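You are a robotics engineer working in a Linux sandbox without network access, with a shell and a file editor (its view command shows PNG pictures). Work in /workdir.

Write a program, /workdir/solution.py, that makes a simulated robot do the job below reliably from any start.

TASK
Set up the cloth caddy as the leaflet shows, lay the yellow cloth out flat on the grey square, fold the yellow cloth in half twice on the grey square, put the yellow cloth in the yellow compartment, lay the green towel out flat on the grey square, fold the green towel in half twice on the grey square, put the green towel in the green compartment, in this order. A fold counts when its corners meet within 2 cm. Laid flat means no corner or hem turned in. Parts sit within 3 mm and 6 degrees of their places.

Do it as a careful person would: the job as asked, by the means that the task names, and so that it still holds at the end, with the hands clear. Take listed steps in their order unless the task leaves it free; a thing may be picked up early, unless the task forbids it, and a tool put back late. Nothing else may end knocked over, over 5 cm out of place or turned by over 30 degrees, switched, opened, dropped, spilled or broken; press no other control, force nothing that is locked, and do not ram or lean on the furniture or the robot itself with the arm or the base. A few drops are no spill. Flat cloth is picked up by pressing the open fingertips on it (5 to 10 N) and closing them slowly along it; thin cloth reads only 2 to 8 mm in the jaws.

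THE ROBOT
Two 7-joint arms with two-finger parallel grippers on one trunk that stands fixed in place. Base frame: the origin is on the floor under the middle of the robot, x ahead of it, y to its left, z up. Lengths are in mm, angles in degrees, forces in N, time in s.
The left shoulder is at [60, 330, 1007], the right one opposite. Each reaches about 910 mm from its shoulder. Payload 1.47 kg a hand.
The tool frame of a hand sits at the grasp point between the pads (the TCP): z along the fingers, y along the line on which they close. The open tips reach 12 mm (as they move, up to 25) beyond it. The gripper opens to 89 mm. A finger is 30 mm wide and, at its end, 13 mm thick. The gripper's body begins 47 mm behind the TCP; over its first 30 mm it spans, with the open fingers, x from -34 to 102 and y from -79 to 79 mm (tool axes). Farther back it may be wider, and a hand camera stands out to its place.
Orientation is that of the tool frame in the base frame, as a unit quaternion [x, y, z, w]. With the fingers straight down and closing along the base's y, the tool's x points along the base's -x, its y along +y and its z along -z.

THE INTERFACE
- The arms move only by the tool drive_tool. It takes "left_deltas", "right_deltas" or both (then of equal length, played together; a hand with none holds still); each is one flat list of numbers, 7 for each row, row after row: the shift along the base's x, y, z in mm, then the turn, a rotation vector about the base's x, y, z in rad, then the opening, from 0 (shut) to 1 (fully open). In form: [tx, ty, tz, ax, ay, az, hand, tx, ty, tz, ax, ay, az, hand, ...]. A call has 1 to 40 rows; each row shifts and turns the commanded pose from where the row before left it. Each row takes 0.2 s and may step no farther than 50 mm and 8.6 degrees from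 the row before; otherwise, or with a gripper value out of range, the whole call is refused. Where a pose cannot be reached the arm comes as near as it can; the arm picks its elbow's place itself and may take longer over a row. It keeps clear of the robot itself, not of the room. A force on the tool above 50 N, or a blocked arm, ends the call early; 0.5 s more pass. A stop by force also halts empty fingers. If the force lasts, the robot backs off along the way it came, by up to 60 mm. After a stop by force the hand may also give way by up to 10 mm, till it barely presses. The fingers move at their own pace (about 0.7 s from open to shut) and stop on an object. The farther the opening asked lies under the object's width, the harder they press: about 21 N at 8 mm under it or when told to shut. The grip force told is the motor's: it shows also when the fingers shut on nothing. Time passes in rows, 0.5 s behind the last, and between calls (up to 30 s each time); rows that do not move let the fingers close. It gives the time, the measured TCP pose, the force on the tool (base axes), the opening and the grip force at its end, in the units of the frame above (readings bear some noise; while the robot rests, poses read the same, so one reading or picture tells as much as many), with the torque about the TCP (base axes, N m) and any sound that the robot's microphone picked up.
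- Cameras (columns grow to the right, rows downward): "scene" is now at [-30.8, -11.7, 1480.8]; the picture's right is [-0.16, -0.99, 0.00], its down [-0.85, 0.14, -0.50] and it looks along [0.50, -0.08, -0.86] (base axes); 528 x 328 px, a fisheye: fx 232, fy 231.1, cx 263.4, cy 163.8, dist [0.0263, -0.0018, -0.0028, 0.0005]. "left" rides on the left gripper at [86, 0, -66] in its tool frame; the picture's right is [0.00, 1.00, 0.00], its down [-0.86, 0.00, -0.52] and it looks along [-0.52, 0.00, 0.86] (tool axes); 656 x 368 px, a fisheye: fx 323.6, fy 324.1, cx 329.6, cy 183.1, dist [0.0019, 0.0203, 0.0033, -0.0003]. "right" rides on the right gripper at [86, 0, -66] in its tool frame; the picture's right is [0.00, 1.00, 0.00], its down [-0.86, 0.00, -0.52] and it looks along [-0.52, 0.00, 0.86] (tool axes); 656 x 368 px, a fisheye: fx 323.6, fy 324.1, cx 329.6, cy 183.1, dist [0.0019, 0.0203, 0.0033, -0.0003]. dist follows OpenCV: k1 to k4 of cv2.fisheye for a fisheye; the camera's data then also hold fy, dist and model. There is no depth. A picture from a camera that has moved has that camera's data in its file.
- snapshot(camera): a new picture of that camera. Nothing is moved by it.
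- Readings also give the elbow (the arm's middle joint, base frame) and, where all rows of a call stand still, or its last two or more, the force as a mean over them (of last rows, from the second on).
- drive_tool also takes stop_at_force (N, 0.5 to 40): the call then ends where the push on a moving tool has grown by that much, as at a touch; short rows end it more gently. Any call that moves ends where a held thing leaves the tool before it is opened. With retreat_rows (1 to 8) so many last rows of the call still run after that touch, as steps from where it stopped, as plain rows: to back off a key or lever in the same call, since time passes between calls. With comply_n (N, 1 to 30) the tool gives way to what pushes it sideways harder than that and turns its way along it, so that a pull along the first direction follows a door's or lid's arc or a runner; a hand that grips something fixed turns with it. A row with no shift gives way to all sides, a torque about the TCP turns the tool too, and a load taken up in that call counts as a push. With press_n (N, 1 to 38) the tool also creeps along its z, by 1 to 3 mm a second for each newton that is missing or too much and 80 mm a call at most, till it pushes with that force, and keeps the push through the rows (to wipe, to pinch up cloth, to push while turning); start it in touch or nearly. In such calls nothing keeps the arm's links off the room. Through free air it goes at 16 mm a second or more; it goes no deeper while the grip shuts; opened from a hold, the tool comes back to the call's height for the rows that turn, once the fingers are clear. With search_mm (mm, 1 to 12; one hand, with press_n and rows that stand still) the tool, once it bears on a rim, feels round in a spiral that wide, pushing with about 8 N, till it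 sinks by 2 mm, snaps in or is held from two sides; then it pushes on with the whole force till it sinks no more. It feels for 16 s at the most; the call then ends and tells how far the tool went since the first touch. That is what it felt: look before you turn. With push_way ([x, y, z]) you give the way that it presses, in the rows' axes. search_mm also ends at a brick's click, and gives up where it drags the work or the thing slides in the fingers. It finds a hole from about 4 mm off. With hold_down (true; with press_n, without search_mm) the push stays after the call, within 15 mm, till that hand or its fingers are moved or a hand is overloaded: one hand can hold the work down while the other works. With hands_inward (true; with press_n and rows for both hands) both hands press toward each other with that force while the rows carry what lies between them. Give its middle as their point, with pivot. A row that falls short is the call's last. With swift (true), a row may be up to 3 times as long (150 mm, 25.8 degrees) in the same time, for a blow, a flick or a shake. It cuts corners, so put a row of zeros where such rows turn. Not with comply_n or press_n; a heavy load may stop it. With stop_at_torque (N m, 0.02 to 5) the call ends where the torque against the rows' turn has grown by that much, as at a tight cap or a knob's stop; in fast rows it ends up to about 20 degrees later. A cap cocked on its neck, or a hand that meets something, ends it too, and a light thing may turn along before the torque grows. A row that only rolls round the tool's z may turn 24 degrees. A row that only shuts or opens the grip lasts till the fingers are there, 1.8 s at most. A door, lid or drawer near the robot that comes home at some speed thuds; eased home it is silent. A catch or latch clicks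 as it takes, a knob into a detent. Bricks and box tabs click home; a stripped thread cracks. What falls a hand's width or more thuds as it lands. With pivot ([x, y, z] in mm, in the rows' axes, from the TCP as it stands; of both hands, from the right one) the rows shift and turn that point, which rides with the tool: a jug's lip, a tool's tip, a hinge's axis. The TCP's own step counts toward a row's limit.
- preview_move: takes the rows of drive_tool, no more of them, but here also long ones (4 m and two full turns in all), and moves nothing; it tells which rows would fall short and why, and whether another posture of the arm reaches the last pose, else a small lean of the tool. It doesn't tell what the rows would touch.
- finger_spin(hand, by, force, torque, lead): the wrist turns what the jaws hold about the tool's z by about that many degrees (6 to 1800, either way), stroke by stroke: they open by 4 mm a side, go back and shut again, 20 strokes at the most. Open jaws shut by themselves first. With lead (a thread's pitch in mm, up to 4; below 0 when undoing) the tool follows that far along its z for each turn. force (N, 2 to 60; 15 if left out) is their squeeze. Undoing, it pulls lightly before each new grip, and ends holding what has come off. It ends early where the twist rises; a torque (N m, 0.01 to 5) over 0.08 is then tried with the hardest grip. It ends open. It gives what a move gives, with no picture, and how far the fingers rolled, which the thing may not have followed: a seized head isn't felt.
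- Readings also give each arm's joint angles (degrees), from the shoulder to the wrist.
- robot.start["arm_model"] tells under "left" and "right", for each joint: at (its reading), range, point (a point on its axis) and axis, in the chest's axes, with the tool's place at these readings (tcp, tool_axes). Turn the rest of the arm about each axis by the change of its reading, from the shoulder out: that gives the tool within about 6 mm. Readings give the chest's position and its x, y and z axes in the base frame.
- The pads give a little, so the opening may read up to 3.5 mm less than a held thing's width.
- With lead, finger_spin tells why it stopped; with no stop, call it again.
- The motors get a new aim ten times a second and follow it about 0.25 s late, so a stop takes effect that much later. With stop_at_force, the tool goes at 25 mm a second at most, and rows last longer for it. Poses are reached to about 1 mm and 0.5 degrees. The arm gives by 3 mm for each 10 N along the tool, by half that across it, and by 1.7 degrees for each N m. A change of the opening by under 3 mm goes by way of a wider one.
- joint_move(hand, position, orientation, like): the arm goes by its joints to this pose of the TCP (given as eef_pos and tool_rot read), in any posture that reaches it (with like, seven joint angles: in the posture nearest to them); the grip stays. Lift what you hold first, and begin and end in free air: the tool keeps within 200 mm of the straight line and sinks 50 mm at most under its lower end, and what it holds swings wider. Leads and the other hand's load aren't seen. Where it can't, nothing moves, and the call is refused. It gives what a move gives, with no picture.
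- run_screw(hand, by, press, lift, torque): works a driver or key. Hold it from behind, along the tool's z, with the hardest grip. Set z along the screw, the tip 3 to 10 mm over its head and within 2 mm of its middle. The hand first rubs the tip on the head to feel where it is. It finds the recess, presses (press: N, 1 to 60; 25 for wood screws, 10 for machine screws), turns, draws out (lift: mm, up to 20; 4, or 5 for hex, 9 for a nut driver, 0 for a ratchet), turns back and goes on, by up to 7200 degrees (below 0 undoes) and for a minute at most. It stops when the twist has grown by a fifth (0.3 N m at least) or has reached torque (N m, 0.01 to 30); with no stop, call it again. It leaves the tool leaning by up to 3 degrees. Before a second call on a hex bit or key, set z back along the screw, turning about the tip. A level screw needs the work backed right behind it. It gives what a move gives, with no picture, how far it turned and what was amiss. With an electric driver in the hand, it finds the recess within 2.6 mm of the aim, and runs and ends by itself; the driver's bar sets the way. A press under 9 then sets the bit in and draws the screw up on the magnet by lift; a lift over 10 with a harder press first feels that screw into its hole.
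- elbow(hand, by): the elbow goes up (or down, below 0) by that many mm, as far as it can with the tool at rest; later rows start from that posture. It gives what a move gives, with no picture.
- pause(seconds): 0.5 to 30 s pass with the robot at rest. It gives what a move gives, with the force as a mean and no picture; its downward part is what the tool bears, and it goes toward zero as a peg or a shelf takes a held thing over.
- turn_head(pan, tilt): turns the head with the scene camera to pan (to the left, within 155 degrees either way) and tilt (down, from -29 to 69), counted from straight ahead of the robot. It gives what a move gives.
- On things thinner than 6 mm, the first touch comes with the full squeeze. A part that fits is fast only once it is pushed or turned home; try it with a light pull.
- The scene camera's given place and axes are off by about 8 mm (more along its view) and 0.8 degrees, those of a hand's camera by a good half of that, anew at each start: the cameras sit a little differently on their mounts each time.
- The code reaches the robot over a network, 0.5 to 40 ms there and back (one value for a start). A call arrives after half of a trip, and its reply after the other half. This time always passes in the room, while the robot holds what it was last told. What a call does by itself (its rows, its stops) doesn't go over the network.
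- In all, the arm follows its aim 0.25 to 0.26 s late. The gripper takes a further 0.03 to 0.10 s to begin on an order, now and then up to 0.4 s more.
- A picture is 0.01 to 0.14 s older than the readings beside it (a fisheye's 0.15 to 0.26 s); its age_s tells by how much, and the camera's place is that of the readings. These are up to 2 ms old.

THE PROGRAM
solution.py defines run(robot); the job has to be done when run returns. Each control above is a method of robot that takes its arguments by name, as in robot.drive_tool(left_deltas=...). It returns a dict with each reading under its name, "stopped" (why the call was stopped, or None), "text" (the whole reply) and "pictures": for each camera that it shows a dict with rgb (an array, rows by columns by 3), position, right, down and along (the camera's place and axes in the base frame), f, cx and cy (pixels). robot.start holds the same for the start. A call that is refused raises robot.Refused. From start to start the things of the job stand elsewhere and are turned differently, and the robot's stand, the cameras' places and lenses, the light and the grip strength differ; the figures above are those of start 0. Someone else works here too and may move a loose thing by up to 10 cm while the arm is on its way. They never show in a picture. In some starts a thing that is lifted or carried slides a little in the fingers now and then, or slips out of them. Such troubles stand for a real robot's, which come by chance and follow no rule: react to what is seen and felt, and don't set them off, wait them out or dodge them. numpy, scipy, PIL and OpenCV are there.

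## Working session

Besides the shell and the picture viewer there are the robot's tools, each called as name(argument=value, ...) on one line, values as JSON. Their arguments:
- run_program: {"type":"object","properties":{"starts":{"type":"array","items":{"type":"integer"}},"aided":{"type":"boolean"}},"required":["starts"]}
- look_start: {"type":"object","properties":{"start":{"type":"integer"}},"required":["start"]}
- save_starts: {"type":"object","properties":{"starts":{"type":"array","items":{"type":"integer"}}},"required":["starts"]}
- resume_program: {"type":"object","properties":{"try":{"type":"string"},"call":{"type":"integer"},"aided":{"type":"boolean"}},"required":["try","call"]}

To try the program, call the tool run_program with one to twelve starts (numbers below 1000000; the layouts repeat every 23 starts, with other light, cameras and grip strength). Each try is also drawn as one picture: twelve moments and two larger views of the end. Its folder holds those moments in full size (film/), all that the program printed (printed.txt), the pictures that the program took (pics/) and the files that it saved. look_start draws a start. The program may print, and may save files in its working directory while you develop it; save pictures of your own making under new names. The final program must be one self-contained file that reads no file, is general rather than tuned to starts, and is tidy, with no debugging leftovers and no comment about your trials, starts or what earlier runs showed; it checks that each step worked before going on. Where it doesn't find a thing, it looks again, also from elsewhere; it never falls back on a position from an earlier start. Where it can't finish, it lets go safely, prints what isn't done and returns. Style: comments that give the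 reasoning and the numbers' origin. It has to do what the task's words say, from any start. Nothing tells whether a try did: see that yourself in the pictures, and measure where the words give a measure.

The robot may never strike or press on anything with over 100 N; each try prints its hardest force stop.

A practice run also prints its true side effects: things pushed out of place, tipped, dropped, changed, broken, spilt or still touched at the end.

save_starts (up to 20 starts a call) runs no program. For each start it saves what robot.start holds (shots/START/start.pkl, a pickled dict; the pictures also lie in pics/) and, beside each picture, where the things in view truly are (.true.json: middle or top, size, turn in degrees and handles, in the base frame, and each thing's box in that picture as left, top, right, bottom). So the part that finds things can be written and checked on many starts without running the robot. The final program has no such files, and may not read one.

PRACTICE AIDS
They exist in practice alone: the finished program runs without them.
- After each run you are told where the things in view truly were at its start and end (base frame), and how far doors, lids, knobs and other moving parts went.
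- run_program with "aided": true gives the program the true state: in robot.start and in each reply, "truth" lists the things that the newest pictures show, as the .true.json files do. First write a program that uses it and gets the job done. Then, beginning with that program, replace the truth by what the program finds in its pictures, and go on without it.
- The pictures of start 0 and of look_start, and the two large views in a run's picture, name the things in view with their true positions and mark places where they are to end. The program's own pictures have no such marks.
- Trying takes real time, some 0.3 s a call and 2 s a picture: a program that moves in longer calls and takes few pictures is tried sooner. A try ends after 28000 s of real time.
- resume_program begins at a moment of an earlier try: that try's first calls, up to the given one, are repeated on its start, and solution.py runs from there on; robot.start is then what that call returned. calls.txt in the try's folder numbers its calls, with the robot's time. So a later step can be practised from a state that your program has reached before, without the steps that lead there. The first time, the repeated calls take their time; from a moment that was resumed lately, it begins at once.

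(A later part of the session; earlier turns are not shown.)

```bash
cd /workdir; ls; wc -l src/*.py; cat src/p4_cloth.py
```

```text
__pycache__
dev
pics
runs
shots
solution.py
src
start0
   14 src/m_caddy.py
   18 src/m_cloth.py
   42 src/m_ins.py
   24 src/m_servo.py
  294 src/p1_motion.py
  185 src/p2_vision.py
  397 src/p3_caddy.py
  519 src/p4_cloth.py
  271 src/p5_fold.py
   55 src/x_stow.py
 1819 total


# ---------------------------------------------------------------- the cloths in pictures

CLOTH = 275                                 # the side of either cloth, measured in the pictures
THICK = {'yellow': 2.3, 'green': 4.5}       # what one layer reads when pinched, that is doubled and squeezed
PINCH = {'yellow': 46, 'green': 54}         # the least opening that gathers a safe ridge; the towel is stiffer
PRESSED = {'yellow': 1.1, 'green': 3.3}     # one layer's height under a fingertip
SCOOP = 46                                  # a narrower scoop misses the lower layer, a wider one doubles the towel over
SEAM = 0.04                                 # a hem or fold on the cloth shows as a step in brightness of 4 % a mm
SLANT = 50                                  # the bearing across the cloth when it is folded once


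def outline_of(mask, grid):
    """Points 1 mm apart round the mask, counterclockwise."""
    line = max(cv2.findContours(mask.astype(np.uint8), cv2.RETR_EXTERNAL, cv2.CHAIN_APPROX_NONE)[0], key=cv2.contourArea)
    points = grid.xy(line[:, 0])
    if cross(points, np.roll(points, -1, 0)).sum() < 0:
        points = points[::-1]
    points = ndi.gaussian_filter1d(points, 1.0, axis=0, mode='wrap')
    points = np.vstack([points, points[:1]])
    run = np.r_[0, np.cumsum(norm(np.diff(points, axis=0)))]
    return np.stack([np.interp(np.arange(run[-1]), run, xy) for xy in points.T], 1)


def line_through(points):
    """A point on the best line, its direction from the first point on, and the scatter about it."""
    middle = points.mean(0)
    _, spread, axes = np.linalg.svd(points - middle, full_matrices=False)
    return middle, axes[0] * np.sign(axes[0] @ (points[-1] - points[0])), spread[1] / np.sqrt(len(points))


@dataclass
class Corner:
    tip: np.ndarray
    inward: np.ndarray
    index: int          # along the outline
    doubt: float        # about 2 for a true corner of the cloth, 8 for a mere bulge
    angle: float = 0


def corners_of(outline, leg=26):
    """Where the outline bends sharply. A true corner is square and pointed and has straight legs."""
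    before, after = np.roll(outline, 10, 0) - outline, np.roll(outline, -10, 0) - outline
    bend = 180 - np.degrees(np.arctan2(cross(after, before), (before * after).sum(1))) % 360
    corners = []
    for i in np.flatnonzero((bend > 40) & (bend == ndi.maximum_filter1d(bend, 17, mode='wrap'))):
        (p, d, rough), (q, e, rough_too) = (line_through(outline.take(i + way * np.arange(4, leg), 0, mode='wrap')) for way in (-1, 1))
        angle = (bearing(d) - bearing(e)) % 360
        if 25 < angle < 150:
            tip = p + d * cross(q - p, e) / cross(d, e)
            blunt = norm(outline - tip).min()
            corners.append(Corner(tip, unit(d + e), i, abs(angle - 90) / 15 + blunt / 1.2 + max(rough, rough_too) / 0.4, angle))
    return corners


def brightness_steps(view, grid, z):
    """By what part of itself the brightness changes in a mm."""
    light = np.log(cv2.GaussianBlur(view.plan(view.rgb[..., 1], grid, z).astype(np.float32), (0, 0), 1.2) + 8)
    return np.hypot(ndi.sobel(light, 0), ndi.sobel(light, 1)) / 8


class Shape:
    """What a picture from above shows of a cloth whose edges lie at height z."""

    def __init__(self, view, grid, mask, z):
        self.outline = outline_of(mask, grid)
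        self.centre, self.cover = grid.middle(mask), mask.sum() / CLOTH ** 2
        # The outermost points: far left, far right, near right and near left.
        self.turn = wrap(oblong(self.outline)[3], 90)
        self.quad = np.array([self.outline[np.argmax(self.outline @ heading(self.turn + way))] for way in (45, -45, -135, 135)])
        self.sides = norm(self.quad - np.roll(self.quad, -1, 0))
        self.fill = mask.sum() / cv2.contourArea(self.quad.astype(np.float32))
        steps = brightness_steps(view, grid, z) * ndi.binary_erosion(mask, iterations=5)
        self.seams = (steps > SEAM).sum()
        # A folded cloth may show its top layer's hem, but at the corners only within the 2 cm allowed.
        at_corner = norm(grid.points[:, :, None] - self.quad).min(-1) < 45
        self.inner_seams = ((steps > SEAM) & (ndi.distance_transform_edt(mask) > np.where(at_corner, 21, 32))).sum()
        self.corners = corners_of(self.outline)
        for corner in self.corners:
            near = norm(grid.points - corner.tip - 22 * corner.inward) < 26
            corner.doubt += abs(corner.angle - 90) / 15 + np.clip((np.sort(steps[near])[-40] - 0.018) * 60, 0, 2.5)
        for p in cv2.approxPolyDP(cv2.convexHull(self.outline.astype(np.float32)), 7, True)[:, 0]:
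            if all(norm(corner.tip - p) > 30 for corner in self.corners):
                self.corners.append(self.bulge(np.argmin(norm(self.outline - p))))
        self.image, self.grid, self.mask = view.plan(view.rgb, grid, z), grid, mask  #D

    def bulge(self, i):
        along = self.outline[(i + 18) % len(self.outline)] - self.outline[i - 18]
        return Corner(self.outline[i], unit(vec(-along[1], along[0])), i, 8)

    def edge(self, p, way):
        """Where the line from p along way leaves the cloth."""
        near = np.abs(cross(self.outline - p, way)) < 1.5
        return p + way * ((self.outline[near] - p) @ way).max()

    def side(self, way):
        """The middle of the edge that faces about the bearing way, and the bearing that it truly faces."""
        ends = [self.outline[np.argmax(self.outline @ heading(way + turn))] for turn in (-45, 45)]
        way += wrap(bearing(ends[1] - ends[0]) - 90 - way)
        return self.edge(np.mean(ends, 0), heading(way)), way

    def blunt(self):
        """The outermost points that are no true corners."""
        return [p for p in self.quad if not any(norm(corner.tip - p) < 10 and 60 < corner.angle < 108 for corner in self.corners)]

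    def flat(self):
        """A corner turned in leaves a blunt one, and a hem turned in takes 4 % or more of the area."""
        return not self.blunt() and self.cover > 0.965 and 0.96 < self.fill < 1.06 and self.sides.min() > 0.93 * CLOTH and self.seams < 400

    def save(self, tag, marks={}):  #D
        im = self.image[..., ::-1].copy(); px = lambda p: tuple(int(x) for x in ((self.grid.centre - p[:2]) / self.grid.mm + self.grid.half)[::-1])  #D
        for p in self.outline[::4]: im[px(p)[::-1]] = (255, 0, 0)  #D
        for c in self.corners: cv2.circle(im, px(c.tip), 3, (0, 0, 255), 1); cv2.putText(im, '%.1f/%d' % (c.doubt, c.angle), (px(c.tip)[0] + 6, px(c.tip)[1] - 6), 0, 0.42, (255, 255, 255), 1)  #D
        for h, p in marks.items(): cv2.putText(im, h[0].upper(), (px(p)[0] - 5, px(p)[1] + 5), 0, 0.6, (255, 0, 255), 2)  #D
        self.tag = tag; cv2.imwrite(f'top{tag}.png', im)  #D


# ---------------------------------------------------------------- handling a cloth

def leaning_to_reach(hand, p, yaw):
    """Beyond 695 from the shoulder, each degree of lean gains some 4 mm."""
    return attitude(yaw, np.clip((radius(hand, p) - 695) / 4, 0, 40), azimuth(hand, p))


def within_wrist(hand, p, yaw):
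    middle = 180 + azimuth(hand, p)
    return np.clip(yaw, middle - 165, middle + 165)


def clearance(places):
    """How far each hand's place is from the other's arm, seen from above."""
    gaps = []
    for hand in BOTH:
        arm, other = places[hand][:2] - SHOULDER[hand], places[OTHER[hand]][:2] - SHOULDER[hand]
        gaps.append(norm(other - arm * np.clip(other @ arm / (arm @ arm), 0, 1)))
    return min(gaps)


def facing(hand, across=90):
    """For hands only 100 apart along the bearing across: each leans away from the other, its camera outside."""
    yaw = across + 180 * (hand == L)
    return attitude(yaw, 11, yaw)


def side_by_side(middle, width, across=90, lean=0):
    return {hand: (middle + SIDE[hand] * at(heading(across), 0) * width / 2, facing(hand, across) + attitude(0, lean, 0)) for hand in BOTH}


class Cloth:
    """One cloth on its way from its heap to its compartment."""

    def __init__(self, arms, colour, square, caddy):
        self.arms, self.colour, self.square, self.caddy = arms, colour, square, caddy
        self.jaw, self.thick = PINCH[colour], THICK[colour]
        self.place = None       # where it should be now
        self.spent = []         # the sides (+1 far, -1 near) at which the last spreads let go of it
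        self.tag = ''; self.cap = 1e9  #D

    # -- looking

    def shown(self, view, grid, z):
        """Where its colour shows, leaving out the caddy, whose floor has the same."""
        return (view.plan(view.colourness(self.colour), grid, z) > 0.5) & ~self.caddy.covers(grid.points, 5)

    def patches(self, view, grid, z):
        """The patches of its colour, largest first, without the leaflet that stands behind the square."""
        found = grid.blobs(self.shown(view, grid, z), 3000, 1.3 * CLOTH ** 2)
        return sorted((blob for blob in found if grid.middle(blob)[0] < self.square[0] + 270), key=lambda blob: -blob.sum())

    def view_of(self, p, height):
        # From a little nearer than p, so that the open fingers hide nothing of a flat cloth.
        hand = min(BOTH, key=lambda hand: radius(hand, p))
        short = max(0, radius(hand, p) - 680)
        view = self.arms.look(hand, p - (25, 0) - short * heading(azimuth(hand, p)), height, 180, np.degrees(short / height))
        for hand in BOTH:
            self.arms.untwist(hand)
        return view

    def look(self, layers=1):
        def guesses():
            if self.place is not None:
                yield self.place
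            for scene in scene_views(self.arms):
                grid = Grid(self.square, (330, 750), 3)
                yield from (grid.middle(blob) for blob in self.patches(scene, grid, 15)[:3])

        z = self.thick * (layers - 0.5)
        for guess in guesses():
            for _ in range(3):
                view, grid = self.view_of(guess, 410 if layers < 4 else 330), Grid(guess, 270)
                found = self.patches(view, grid, z)
                if not found:
                    break
                shape = Shape(view, grid, ndi.binary_fill_holes(found[0]), z)
                if norm(shape.centre - guess) < 70:
                    self.place = shape.centre
                    shape.save(f'{self.arms.shots:03d}{self.tag}'); log('look', shape.tag, 't', self.arms.last['time'], 'cover', shape.cover, 'centre', shape.centre, 'sides', shape.sides, 'fill', shape.fill, 'seams', shape.seams, 'oblong', vec(*oblong(shape.outline)[1:]))  #D
                    return shape
                guess = shape.centre
        raise Failed(f'the {self.colour} cloth was not found on the table')

    def unmoved(self, shape):
        """Whether the right hand, now close above the cloth, still sees it within 8 of its outline."""
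        view, grid = self.arms.view(R), Grid(self.arms.p[R], 130, 2)
        pixels = ((grid.centre - shape.outline) / grid.mm + grid.half)[:, ::-1].astype(np.int32)
        expected = cv2.fillPoly(np.zeros(grid.points.shape[:2], np.uint8), [pixels], 1)
        white = view.plan(view.whiteness(), grid, 0)
        bare = white > 0.5 * np.percentile(white, 98)
        wrong = (self.shown(view, grid, self.thick) & ~ndi.binary_dilation(expected, iterations=4)
                 | bare & ndi.binary_erosion(expected, iterations=4))
        log('  unmoved', wrong.sum())  #D
        return wrong.sum() * grid.mm ** 2 < 300

    def within_reach(self, hand, corner):
        """A finger beside the pinch takes 40 of room; leaning, the hand gets 775 from its shoulder."""
        p = corner.tip + 32 * corner.inward
        return radius(hand, p) < 775 and not self.caddy.covers(p, 42)

    def on_square(self, shape):
        return np.abs(shape.outline - self.square).max() < SQUARE

    # -- pinching and letting go

    def pinch(self, poses, jaw, heap=9, force=7):
        """Presses the open fingers on the cloth at {hand: (p, a)}, closes them slowly and lifts a little."""
        arms = self.arms

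        def at_height(z):
            # A leaning finger, 30 wide, touches with its corner first.
            return {hand: (*tips_at(at(p, z + 15 * np.sin(np.radians(norm(a[1:])))), a), jaw) for hand, (p, a) in poses.items()}

        arms.path([at_height(90), at_height(heap)])
        arms.path([at_height(-10)], stop_at_force=3)
        arms.jaw.update(dict.fromkeys(poses, 0))
        widths = (*[jaw] * 3 * (len(poses) - 1), *np.arange(jaw - 9, 8, -11.5), 0, 0)
        arms.rows(dict.fromkeys(poses, [[0] * 6 + [width / FULL_OPENING] for width in widths]), press_n=force, push_way=[0, 0, -1])
        stopped = arms.last['stopped']
        o = [arms.opening(hand) for hand in poses]; z = [arms.place(hand)[2] for hand in poses]; f = [arms.last[hand + '_ft_force'][2] for hand in poses]  #D
        arms.lift_off(poses, 10, force)
        log('  pinch', *poses, jaw, 'z', np.array(z), np.array([arms.place(hand)[2] for hand in poses]), 'f', f, 'open', o, [arms.opening(hand) for hand in poses])  #D
        return not stopped and all(arms.holds(hand) for hand in poses)

    def corner_pose(self, hand, corner, jaw, ridge=0, twist=0):
        """Where and how to pinch a corner, with both fingers just inside its two hems.

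        ridge is the wanted angle of the gathered ridge to the corner's middle line, and twist the
        turn that the hand is to make afterwards. They give way to the arm's reach and the wrist's stop.
        """
        inward, choices = bearing(corner.inward), []
        for angle in range(-45, 46, 15):
            p = corner.tip + sum(heading(inward + k) * max(16, 3 + (jaw / 2 + 6) * abs(np.sin(np.radians(angle - k)))) for k in (-45, 45))
            if not corner.angle:
                p = corner.tip + 36 * corner.inward
            out = azimuth(hand, p) + wrap(inward + angle - azimuth(hand, p), 180)
            lean = lean_to_reach(hand, p, out)      # only along the ridge, or one finger would not touch
            for flip in (0, 180):
                wound = wrap(inward + angle + flip - azimuth(hand, p) - 180)
                now, later = abs(wound), abs(wound + twist)
                cost = abs(angle - ridge) / 15 + lean / 5 + max(now, later) / 200 + max(0, now - 150) / 3 + max(0, later - 150) / 8
                choices.append((cost, p, attitude(azimuth(hand, p) + 180 + np.clip(wound, -168, 168), min(lean, 32), out)))
        return min(choices, key=lambda choice: choice[0])[1:]

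    def hover(self, p, a, jaw):
        return (*tips_at(at(p, 90), a), jaw)

    def seen_again(self, hand, corner, within):
        """The corner as the hand's camera now shows it, since it may have moved; None if it is gone."""
        view, grid = self.arms.view(hand), Grid(corner.tip, within + 40)
        mask = self.shown(view, grid, 2)
        if mask.sum() < 500:
            return None
        same = [c for c in corners_of(outline_of(mask, grid), 22) if norm(c.tip - corner.tip) < within and c.inward @ corner.inward > 0.6]
        if same and corner.angle:
            return min(same, key=lambda c: norm(c.tip - corner.tip) + 4 * c.doubt)
        return corner if mask[norm(grid.points - corner.tip - 32 * corner.inward) < 5].any() else None

    def take_corner(self, hand, corner, within=45, **wishes):
        """Returns the corner as it was taken, or None."""
        for jaw in self.jaw + vec(0, 5, 10):
            self.arms.move(hand, *self.hover(*self.corner_pose(hand, corner, jaw, **wishes), jaw), wait=1)
            corner = self.seen_again(hand, corner, within)
            if corner is None or self.pinch({hand: self.corner_pose(hand, corner, jaw, **wishes)}, jaw):
                return corner
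        return None

    def let_go(self, hands):
        self.arms.grip(hands, 40)
        self.arms.rise(hands, 110)

    def unpinch(self, shifts, jaw):
        """The pinch run backwards, which smooths the ridge out again, while each hand moves by its shift."""
        arms = self.arms
        rows = {hand: [[0] * 7] * 5 + [[*shift / 4, 0, 0, 0, 0, width / FULL_OPENING]
                                       for width in np.linspace(max(arms.opening(hand) + 6, 14), jaw, 4)]
                for hand, shift in shifts.items()}
        arms.jaw.update(dict.fromkeys(shifts, jaw))
        arms.rows(rows, press_n=4, push_way=[0, 0, -1])
        arms.lift_off(shifts, 110, 4)

    def trail(self, hand, yaw):
        """Lifts the cloth clear and lays it down in a trail across the square, which brings out corners."""
        arms = self.arms

        def pose(y, z, lean, way):
            # The trail runs away from the caddy; the fingers lean away from their shoulder, for reach.
            return {hand: (at(self.square + (-45, y), z), attitude(yaw, lean, -SIDE[hand] * way))}

        first = at(0.7 * arms.p[hand][:2] + 0.3 * (self.square - (45, 0)), 300)
        arms.path([{hand: (first, attitude(yaw, 20, azimuth(hand, first)))}, pose(-60, 390, 30, 70), pose(-135, 385, 40, 70)])
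        if arms.holds(hand):
            arms.path([pose(-80, 320, 40, 70), pose(20, 215, 30, 80), pose(140, 70, 30, 80), pose(220, 36, 25, 90)], step=45)
        self.let_go([hand])
        self.place = self.square + (-45, 60)

    def put_down(self):
        """Frees both hands after a step that went wrong, without letting the cloth fall."""
        arms = self.arms
        holding = [hand for hand in BOTH if arms.holds(hand)]
        if not holding or arms.p[holding[0]][2] < 100:
            return self.let_go(BOTH)
        spare = OTHER[holding[0]]
        arms.path([{spare: (None, None, 54)}, {spare: PARK[spare]}])
        self.trail(holding[0], 180)

    # -- laying it flat

    def best_pair(self, shape):
        """Two corners, one for each hand, that seem to be the ends of one hem, or None."""
        choices = []
        for left, right in permutations(shape.corners, 2):
            corners, apart, way = {L: left, R: right}, norm(left.tip - right.tip), unit(left.tip - right.tip)
            far = max(radius(hand, c.tip + 32 * c.inward) for hand, c in corners.items())
            if not (105 < apart < 1.17 * CLOTH and way[1] > -0.25 and self.within_reach(L, left) and self.within_reach(R, right)):
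                continue
            i, j = sorted((left.index, right.index))
            arcs = shape.outline[i:j], np.vstack([shape.outline[j:], shape.outline[:i]])
            crooked = min(np.abs(cross(arc - left.tip, way)).max() for arc in arcs)
            between = abs(wrap(bearing(left.inward) - bearing(right.inward)))
            # Corners that were just let go are the likeliest to be creased: better take the other two.
            doubts = sorted(min(c.doubt + sum(self.spent) * np.clip((c.tip[0] - self.square[0]) / 100, -0.8, 0.8), 8.5) for c in (left, right))
            cost = (doubts[0] + 0.7 * doubts[1] + min(crooked / 9, 3) + abs(between - 90) / 22
                    + min(shape.cover, 1) * abs(apart - CLOTH) / 18 + max(0, far - 715) / 25 + 0.7 * (1 - way[1]))
            choices.append((cost, corners))
        cost, corners = min(choices, key=lambda choice: choice[0], default=(np.inf, None))
        return corners if cost < 17 else None

    def take_pair(self, corners, way):
        """Pinches both corners. Returns the yaws that will turn the hem between them square to the robot."""
        arms = self.arms
        turn = wrap(90 - bearing(corners[L].tip - corners[R].tip))

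        def twist(hand, corner):
            return turn + np.clip(wrap(bearing(vec(-way, -SIDE[hand])) - bearing(corner.inward) - turn), -50, 50)

        wishes = {hand: dict(ridge=-SIDE[hand] * way * 45, twist=twist(hand, corners[hand])) for hand in BOTH}
        poses = {hand: self.corner_pose(hand, corners[hand], self.jaw, **wishes[hand]) for hand in BOTH}
        right = poses[R][0]
        crowded = clearance({L: poses[L][0], R: right}) < 160     # the width of a hand
        arms.path([{L: self.hover(*poses[L], self.jaw), R: PARK[R] if crowded else self.hover(*poses[R], self.jaw)}])
        yaws = {}
        for hand in BOTH:
            corner = self.take_corner(hand, corners[hand], 85 if crowded and hand == R else 45, **wishes[hand])
            if corner is None:
                return None
            yaws[hand] = within_wrist(hand, self.square + (100 * way, 110 * SIDE[hand]), arms.a[hand][0] + twist(hand, corner))
            if crowded and hand == L:
                # The left hand swings its corner round the other one, till there is room for the right.
                arm = arms.p[L][:2] - right
                for part in np.linspace(0, 1, 11):
                    to = right + max(0.92 * norm(arm), 172) * heading(bearing(arm) + part * turn)
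                    if clearance({L: to, R: right}) > 168:
                        break
                a = leaning_to_reach(L, to, arms.a[L][0] + part * twist(L, corner)) + attitude(0, 10, -90)
                arms.move(L, at(to, 60), a, step=25)
        return yaws

    def pulled_taut(self, waypoint, force=1.5):
        """Parts the hands till the cloth between them is taut, and returns how far they are apart."""
        for hand in BOTH:
            self.arms.sync(hand)
        self.arms.path([waypoint], stop_at_force=force)
        return norm(self.arms.place(L) - self.arms.place(R))

    def spread(self, corners, heaped):
        """Hangs the cloth up by two corners and lays it on the square. False if it is still in the hands."""
        arms, spent, self.spent = self.arms, self.spent, []
        # The hem ends up at the side of the square where it is now, so that no hand turns far.
        way = 1 if cross(corners[L].inward + corners[R].inward, corners[L].tip - corners[R].tip) < 0 else -1
        yaws = self.take_pair(corners, way)
        if yaws is None:
            return False
        width = norm(arms.p[L] - arms.p[R])
        if heaped:
            # Pulled open low over the table first: if the corners are opposite ones, it stays spread out.
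            along, middle = unit((arms.p[L] - arms.p[R])[:2]), (arms.p[L] + arms.p[R])[:2] / 2
            room = 160 - abs(along[0]) * CLOTH / 2
            middle = vec(np.clip(middle[0], self.square[0] - 20 - room, self.square[0] - 20 + room),
                         max(middle[1], self.square[1] - 160 + along[1] * CLOTH / 2))

            def low(width):
                places = {hand: middle + SIDE[hand] * along * width / 2 for hand in BOTH}
                return {hand: (at(p, 75), leaning_to_reach(hand, p, arms.a[hand][0]) + attitude(0, 8, -90 * SIDE[hand]))
                        for hand, p in places.items()}

            arms.path([low(width)])
            width = self.pulled_taut(low(CLOTH), 2)
            log('  low', width)  #D
            if width > CLOTH - 6:
                arms.rise(BOTH, -35)
                return False

        def both(x, z, width, lean, apart):
            # Leaning apart at the top keeps the wrists clear of each other.
            return {hand: (at(self.square + (x, SIDE[hand] * width / 2), z),
                           attitude(yaws[hand], lean, 0) + attitude(0, apart, -90 * SIDE[hand])) for hand in BOTH}

        arms.path([{hand: (arms.p[hand] + 100 * UP,) for hand in BOTH}, both(-25, 340, min(width - 8, CLOTH - 50), 10, 15)])
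        width = self.pulled_taut(both(-25, 340, CLOTH + 8, 10, 15)) - 5
        log('  way', way, 'stretched', width, arms.opening(L), arms.opening(R))  #D
        if not (arms.holds(L) and arms.holds(R)) or width > CLOTH - 3:
            return False
        end, apart = way * (CLOTH / 2 - 14) - 8, np.clip((175 - width) / 3, 0, 15)

        def before_end(by, z, down=0):
            x = end - way * by
            return both(x, z, width, (1 - down) * max(15, (x + 105) / 9) + down * way * 12, (1 - down) * 12 + down * apart)

        # One swift swing out and back: the lower hem flies outward and lands, and the rest is drawn off it.
        arms.path([before_end(130, CLOTH + 58)], wait=3)
        swing = ((170, CLOTH + 58), (250, CLOTH + 53), (290, CLOTH + 28), (240, CLOTH - 42), (160, CLOTH - 132, 0.4),
                 (95, 68, 0.8), (60, 48, 1), (30, 42, 1), (0, 38, 1))
        arms.path([before_end(*point) for point in swing], step=140, turn=20, swift=True, wait=1)
        self.place, self.spent = self.square, [side for side in spent if side == way] + [way]
        if apart > 4 or max(arms.p[hand][2] for hand in BOTH) > 52:
            return False
        if way < 0:
            arms.path([both(end - 4, 35, width, 0, 0)], step=10)
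        self.unpinch({hand: vec(0, 0.3 * SIDE[hand] * self.jaw) for hand in BOTH}, self.jaw + 2)
        return True

    def pull_out(self, shape, outermost, count):
        """Takes one corner, to drag the cloth onto the square or, if it is there, to trail it out anew."""
        arms, self.spent = self.arms, []
        hand = L if shape.centre[1] > self.square[1] - 130 else R
        corners = shape.corners + [shape.bulge(i) for i in range(0, len(shape.outline), 25)]
        corners = [c for c in corners if self.within_reach(hand, c)]
        if not corners:
            raise Failed(f'the {self.colour} cloth is out of reach')
        # Corners near the table's front edge, which is 40 short of the square's, come last.
        corner = min(corners, key=lambda c: (0 if outermost else c.doubt) - norm(c.tip - shape.centre) / 200
                     + 20 * (c.tip[0] < self.square[0] - 185) + max(0, radius(hand, c.tip + 32 * c.inward) - 755) / 3)
        shape.save(shape.tag, {hand: corner.tip + 32 * corner.inward})  #D
        arms.path([{OTHER[hand]: PARK[OTHER[hand]]}])
        if self.take_corner(hand, corner) is None:
            self.let_go([hand])
        elif self.astray(shape):
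            self.tag = '_d'  #D
            to = self.square + (-15, 10) + 125 * unit(self.square - (35, 0) - shape.centre)
            yaw = arms.a[hand][0] + np.clip(wrap(bearing(shape.centre - to) - bearing(corner.inward)), -60, 60)
            a = leaning_to_reach(hand, to, within_wrist(hand, to, yaw))
            arms.path([{hand: (arms.p[hand] + 15 * UP,)}, {hand: (at(to, 45), a)}], step=35)
            self.let_go([hand])
            self.place = to + 110 * unit(shape.centre - to)
        else:
            self.tag = '_t'  #D
            self.trail(hand, 180 + SIDE[hand] * (60, -30, 90)[count % 3])

    def iron(self, shape, corner):
        """A corner that was pinched double keeps its crease and stands up. It is swept outward and pressed flat."""
        arms, out = self.arms, unit(corner - shape.centre)
        tip = shape.edge(oblong(shape.outline)[0], out)
        hand = min(BOTH, key=lambda hand: radius(hand, tip))
        a = leaning_to_reach(hand, tip, easy_yaw(hand, tip, bearing(out), 90))

        def closeup(tag):  #D
            way = bearing(out); b = attitude(within_wrist(hand, tip, easy_yaw(hand, tip, way + 90, 180)))  #D
            arms.path([{OTHER[hand]: PARK[OTHER[hand]], hand: (*tips_at(at(tip, 90), b), FULL_OPENING)}, {hand: tips_at(at(tip, 16), b)}], wait=3)  #D
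            cv2.imwrite(f'peek{arms.shots:03d}{tag}.png', arms.view(hand).rgb[..., ::-1]); arms.rise([hand], 100)  #D
        closeup('knot')  #D
        arms.path([{hand: self.hover(tip, a, 0), OTHER[hand]: PARK[OTHER[hand]]}])
        # The fingertips pass 3 above the cloth, so that they meet nothing but the flap.
        height = arms.feel(hand, at(tip - 28 * out, 3), a, 3) + 3
        arms.settle(hand, *tips_at(at(tip - 28 * out, height), a))
        arms.move(hand, *tips_at(at(tip + 2 * out, height), a), step=4)
        arms.press(hand, 20, 15)
        arms.lift_off([hand], 100, 20)
        closeup('unknot')  #D

    def astray(self, shape):
        return np.any(np.abs(shape.centre - self.square) > (115, 130))

    def lay_flat(self, shape=None):
        covers = []
        for count in range(25):
            shape = shape or self.look()
            if shape.flat() and self.on_square(shape):
                log('FLAT', self.colour, self.arms.last['time'])  #D
                return shape
            if self.arms.last['time'] > self.cap: break  #D
            covers.append(shape.cover)
            # A corner that is still turned in after a good spread will not fall open by itself.
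            if len(covers) > 1 and min(covers[-2:]) > 0.94 and len(shape.blunt()) == 1 and shape.seams < 400 and not self.astray(shape):
                self.tag = '_k'  #D
                self.iron(shape, shape.blunt()[0])
                covers, shape = [0], None
                continue
            stuck = len(covers) > 2 and max(covers[-3:]) < 0.66 and covers[-1] < covers[-3] + 0.08
            pair = None if stuck or self.astray(shape) else self.best_pair(shape)
            if pair:
                shape.save(shape.tag, {h: c.tip + 32 * c.inward for h, c in pair.items()}); self.tag = '_s'  #D
                if not self.spread(pair, shape.cover < 0.7):
                    self.tag = '_x'  #D
                    self.put_down()
            else:
                self.pull_out(shape, stuck, count)
                covers = [] if stuck else covers
            shape = None
        raise Failed(f'the {self.colour} cloth could not be laid flat')
```

```bash
cd /workdir; cat src/p5_fold.py
```

```text
    # -- folding

    def neat(self, shape, layers):
        """Whether it is folded to so many layers with its corners together, and lies as it was laid.

        Corners that are 20 apart either show as a seam or make the outline 10 too large, as one
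        half grows by what the other loses.
        """
        _, length, width, turn = oblong(shape.outline)
        excess = vec(length - CLOTH * 2 / layers, width - CLOTH / 2) - 2 * self.thick
        log('  neat', layers, excess, shape.cover * CLOTH ** 2 / (length * width), shape.inner_seams)  #D
        return (np.all((excess > -16) & (excess < 10)) and shape.cover * CLOTH ** 2 > 0.9 * length * width
                and shape.inner_seams < 30 and abs(wrap(turn - SLANT - 90, 360 / layers)) < 25)

    def fold_once(self, shape):
        """Both hands lift the cloth by the ends of the crease and lay it down as it hangs, hem on hem.

        It is laid at a slant, so that the right hand reaches both ends of the strip.
        """
        arms, quad, half = self.arms, shape.quad, CLOTH / 2
        along = unit(quad[0] + quad[3] - quad[1] - quad[2])
        places = {hand: shape.edge(quad.mean(0), SIDE[hand] * along) - 18 * SIDE[hand] * along for hand in BOTH}
        a = attitude(bearing(along))
        arms.path([{hand: self.hover(places[hand], a, self.jaw) for hand in BOTH}], wait=1)
        if not (self.unmoved(shape) and self.pinch({hand: (places[hand], a) for hand in BOTH}, self.jaw)):
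            return False

        def both(middle, z, width, turn=0, lean=0):
            return {hand: (at(middle + SIDE[hand] * heading(90 + turn) * width / 2, z), attitude(90 + turn, lean, turn))
                    for hand in BOTH}

        middle, width = (places[L] + places[R]) / 2, norm(places[L] - places[R])
        if not arms.path([both(middle, half + 48, width - 3)], step=30):
            return False
        width = self.pulled_taut(both(middle, half + 48, width + 20)) - 4
        # A little nearer than the square's middle, for reach, and to the left, to keep the hand off the caddy.
        self.place = self.square + (-17, 14)

        def before_end(by, z):
            return both(self.place + (by + 12 - CLOTH / 4) * heading(SLANT), z, width, SLANT, 35)

        if not (arms.path([before_end(half + 72, half + 42)], step=35, wait=3) and arms.holds(L) and arms.holds(R)):
            return False
        log('  hang', arms.opening(L), arms.opening(R))  #D
        # Swiftly, so that both hems trail and land together, and neither turns under.
        swing = ((half + 52, half + 22), (half - 15, half - 28), (70, 65), (35, 45), (12, 39), (0, 38))
        if not arms.path([before_end(*point) for point in swing], step=140, turn=20, swift=True, wait=1):
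            return False
        # Drawn back half open, the upper fingers stroke the gathered ridge down flat.
        arms.grip(BOTH, 27)
        return arms.path([before_end(-38, 42), before_end(-52, 110)], step=20)

    def scoop(self, shape, edge, way, layers, jaw=SCOOP):
        """The right hand takes all layers by the edge that faces the bearing way.

        The inner finger holds them down while the outer one, on the table, pushes the edge up against it.
        """
        arms, inward, step = self.arms, at(-heading(way), 0), layers * PRESSED[self.colour]
        yaw, hinge = easy_yaw(R, edge, way + 90, 180), np.cross(inward, UP)

        def pose(width, up):
            # Tilted by the step so that both fingers bear; their middles are 13 farther apart than their pads.
            inner = at(edge, step + up) + (jaw - 4) * inward
            level = tips_at(inner - width / 2 * inward, attitude(yaw))
            return {R: (*swung(level, inner, hinge, np.degrees(step / (max(width, 26) + 13))), width)}

        def sunk():
            return arms.p[R][2] - pose(jaw, 0)[R][0][2]

        arms.path([{**pose(jaw, 80), L: PARK[L]}], wait=1)
        if not self.unmoved(shape):
            return False
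        arms.path([pose(jaw, step + 12)])
        arms.path([pose(jaw, -12)], stop_at_force=3)
        for _ in range(4):
            # The torque tells how the push is shared: -1 if all is on the outer finger, +1 on the inner one.
            arms.press(R, 9, 3)
            force = np.array(arms.last['right_ft_force'])
            torque = 1000 * np.array(arms.last['right_wrist_torque']) + np.cross(TIP * UP, force)
            share = torque @ hinge / max(force[2], 3) / (jaw / 2 + 6)
            log('   bears', step, 'off', share)  #D
            if abs(share) < 0.5:
                break
            lower = sunk()
            step += 1.3 * np.clip(share, -1, 1)
            arms.path([pose(jaw, lower + 1)], press_n=9, push_way=[0, 0, -1])
        closing = [pose(width, sunk()) for width in np.linspace(jaw, 4 * self.thick, 7)[1:]]
        arms.path(closing + [{R: (None, None, 0)}], wait=1, press_n=9, push_way=[0, 0, -1])
        o = arms.opening(R); self.shot('scoop')  #D
        arms.lift_off([R], 6, 9)
        log('  scoop', jaw, 'open', o, arms.opening(R))  #D
        # With only the top layer in them, the jaws read no more than 1.7 of its thickness.
        return arms.opening(R) > 1.8 * self.thick

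    def shot(self, tag, hand=R):  #D
        cv2.imwrite(f'peek{self.arms.shots:03d}{tag}.png', self.arms.view(hand).rgb[..., ::-1])  #D

    def fold_again(self, shape):
        """Carries the strip's far end over to its near end, on an arc about the crease."""
        arms, lean = self.arms, 45
        (start, back), (goal, way) = shape.side(SLANT - 90), shape.side(SLANT + 90)
        if not self.scoop(shape, start, back, 2):
            return False
        # Aimed 4 beyond, since the outer layer loses a little on its way round the inner one.
        first = start - (SCOOP - 4) * heading(back)
        last = goal - (SCOOP - 4 - 4) * heading(way) + 2 * heading(SLANT)
        yaw, (cos, sin) = easy_yaw(R, start, back + 90, 180), heading(lean)
        low = 4 + 2 * self.thick + 14 * sin

        def pose(angle):
            part, up = (1 - heading(angle)[0]) / 2, 0.38 * norm(last - first) * heading(angle)[1]
            a = attitude(yaw + part * wrap(way - back - 180), lean * min(1, angle / 135), way + 180)
            return {R: tips_at(at(first + part * (last - first), low + up), a)}

        self.place = goal - CLOTH / 4 * heading(way)
        if not (arms.path([pose(angle) for angle in range(15, 181, 15)], step=20, wait=2) and arms.holds(R)):
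            return False
        log('  over', arms.opening(R)); self.shot('over')  #D
        # Only the upper finger opens, and strokes the end down flat as the hand draws back.
        out, p, held = at(heading(way), 0), arms.p[R], arms.opening(R)
        widths = np.linspace(held, 12 + 3.5 * self.thick + held / 3, 4)[1:]
        arms.path([{R: (p + (width - held) / 2 * (sin * UP - cos * out), None, width)} for width in widths], wait=3)
        self.shot('open')  #D
        p = arms.p[R]
        arms.path([{R: (p + 50 * out + 8 * UP,)}, {R: (p + 70 * out + 30 * UP,)}, {R: (p + 90 * out + 80 * UP, None, 70)}], step=12)
        return True

    # -- carrying the folded pack

    def take_pack(self, shape):
        """Lifts the pack by its first crease, till it hangs. Returns the length that hangs, or None.

        Hung this way round, the second crease keeps the layers from sliding on one another.
        """
        arms, (edge, way) = self.arms, shape.side(SLANT - 180)
        jaw = SCOOP
        jaw = self.how  #D
        if not self.scoop(shape, edge, way, 4, jaw):
            return None
        length, a = CLOTH / 2 - 12 - jaw / 2, attitude(way + 270, 12, way + 180)
        peel = ((20, 55), (60, length + 30), (60, length + 80))
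        lifted = arms.path([{R: tips_at(at(edge - (jaw - 4 + by) * heading(way), z), a)} for by, z in peel], step=20)
        return length if lifted and arms.holds(R) else None

    def draw_in(self, length):
        """Draws the hanging pack over the wall into its compartment: never pushed, it can't buckle."""
        arms, centre, way = self.arms, self.caddy.compartment(self.colour), self.caddy.turn + 90

        def pose(by, z):
            return {R: tips_at(at(centre + by * heading(way), z), attitude(way + 90, 12, way))}

        over = [pose(150, length + 25), pose(INNER - 0.35 * length, WALL + 0.6 * length)]
        down = [pose(INNER - 0.8 * length, WALL + 0.1 * length), pose(CLOTH / 4 - length, FLOOR + 3 * self.thick + 8)]
        if not (arms.path([pose(150, length + 80)], step=30, wait=2) and arms.holds(R)):
            return False
        self.shot('hang'); self.shot('hangscene', 'scene')  #D
        if not (arms.path(over, step=20) and arms.path(down, step=5, stop_at_force=6)):
            return False
        log('  laid', arms.opening(R)); self.shot('laid')  #D
        # Squeezed layers swell to more than twice their reading, and must not stay wedged between the fingers.
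        arms.path([{R: (None, None, width)} for width in (26, 38, 46)], wait=2)
        arms.rise([R], 90, step=15)
        return True

    def stowed(self):
        """Seen from above, all of the cloth has to be within the rim, with no fold across its middle."""
        centre = self.caddy.compartment(self.colour)
        view, grid = self.arms.look(R, centre, 280), Grid(centre, 140)
        cv2.imwrite(f'peek{self.arms.shots:03d}stowed.png', view.rgb[..., ::-1])  #D
        off = np.abs((grid.points - centre) @ np.c_[heading(self.caddy.turn), heading(self.caddy.turn + 90)]).max(-1)
        blobs = grid.blobs(view.plan(view.colourness(self.colour), grid, WALL) > 0.5, 5000)
        reach = max((off[blob].max() for blob in blobs if off[blob].min() < 20), default=np.inf)
        seams = (brightness_steps(view, grid, FLOOR + 3 * self.thick)[off < 32] > SEAM).sum()
        log('  stowed', reach, seams)  #D
        return reach < INNER - 3 and seams < 30

    def stow(self, shape):
        self.caddy = find_caddy(self.arms, self.caddy)
        length = self.take_pack(shape)
        if length is None:
            return False
        if self.draw_in(length) and self.stowed():
            return True
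        if self.arms.last['time'] > self.cap - 400: raise Failed('capped in stow')  #D
        self.fetch_back()
        return False

    def fetch_back(self):
        """Takes what did not land well out of the compartment again, and lays it on the square."""
        arms = self.arms
        arms.rise([R], 60)
        if not arms.holds(R):
            self.caddy = find_caddy(arms, self.caddy)
            p = self.caddy.compartment(self.colour)
            self.pinch({R: (p, attitude(180 + self.caddy.turn))}, self.jaw, WALL)
        if arms.holds(R):
            arms.move(R, at(arms.p[R], 330), attitude(180, 20, azimuth(R, arms.p[R])), step=25)
            self.trail(R, 180)

    def peek(self, shape, tag):  #D
        arms = self.arms; w = 285; a = attitude(w, 18, w); c = shape.outline[np.argmax(shape.outline @ heading(95))]  #D
        arms.path([{L: (at(c - 85 * heading(w), 180) - rotation(a).apply(CAMERA), a, FULL_OPENING), R: PARK[R]}, {L: (at(c - 85 * heading(w), 100) - rotation(a).apply(CAMERA), a)}], wait=3)  #D
        self.shot(tag, L); arms.rise([L], 100)  #D

    # -- the whole way

    def put_away(self):
        """Each look decides the next step: on if the last one worked, again if it left the cloth as it was, else anew."""
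        layers, shape = 1, None
        for _ in range(14):
            if layers == 1:
                shape = self.lay_flat(shape)
            worked = {1: self.fold_once, 2: self.fold_again, 4: self.stow}[layers](shape)
            log('STEP', self.colour, layers, worked, self.arms.last['time'])  #D
            if worked and layers == 4:
                return
            if worked:
                layers *= 2
            else:
                self.put_down()
            self.tag = {1: '', 2: 'fold1', 4: 'fold2'}[layers]  #D
            shape = self.look(layers)
            if layers == 4 and worked: self.peek(shape, 'corner')  #D
            # Once it has been folded twice on the square, the pack may be taken from anywhere.
            if layers > 1 and not (self.neat(shape, layers) and (self.on_square(shape) or layers == 4 and not worked)):
                layers = 1
        raise Failed(f'the {self.colour} cloth could not be folded and put away')


# ---------------------------------------------------------------- the job

def let_go_safely(arms, square):
    """Lowers whatever a hand still holds onto the square, till it touches, and opens the hand."""
    for hand in BOTH:
        if square is not None and arms.holds(hand):
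            p = square + (-60, 70 * SIDE[hand])
            arms.path([{OTHER[hand]: (None, None, FULL_OPENING)}, {OTHER[hand]: PARK[OTHER[hand]]}])
            arms.path([{hand: (at(arms.p[hand], max(arms.p[hand][2], 150)),)}, {hand: (at(p, 150),)}], step=25)
            arms.move(hand, at(p, 32), stop_at_force=3)
            arms.grip([hand], 60)
    arms.rise(BOTH, 80)


def run(robot):
    arms, square = Arms(robot), None
    to_do = ['the divider', 'the yellow peg', 'the green peg', 'the yellow cloth', 'the green towel']
    try:
        square = survey(arms)
        # The leaflet's order: the divider, then each peg into the socket at the compartment of its colour.
        caddy = set_divider(arms, find_caddy(arms))
        to_do.pop(0)
        log('DIVIDER done', arms.last['time'])  #D
        for colour in END:
            caddy = set_peg(arms, colour, caddy, square)
            to_do.pop(0)
            log('PEG done', colour, arms.last['time'])  #D
        for colour in END:
            cloth = Cloth(arms, colour, square, caddy)
            cloth.cap = 950; k = int(robot.start['right_eef_pos'][0] * 7 + robot.start['pictures']['scene']['position'][0] * 10) % 3; cloth.how = {'yellow': (46, 54, 62), 'green': (46, 40, 52)}[colour][k]; log('VARIANT', cloth.how)  #D
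            cloth.put_away()
            caddy = cloth.caddy
            to_do.pop(0)
    except (Failed, robot.Refused) as trouble:
        print(f'Stopped: {trouble}. Not done: {", ".join(to_do)}.')
        log('FAILED', trouble)  #D
        let_go_safely(arms, square)
    arms.path([{hand: (*PARK[hand], FULL_OPENING) for hand in BOTH}])
    log('END', arms.last['time']); arms.view('scene'); log([(n, t.get('centre'), t.get('tilt'), t.get('yaw')) for n, t in arms.truth.items() if 'peg' in n or n in ('divider', 'cloth caddy')])  #D
    if not to_do:
        print('The caddy is set up, and both cloths lie folded in their compartments.')
```

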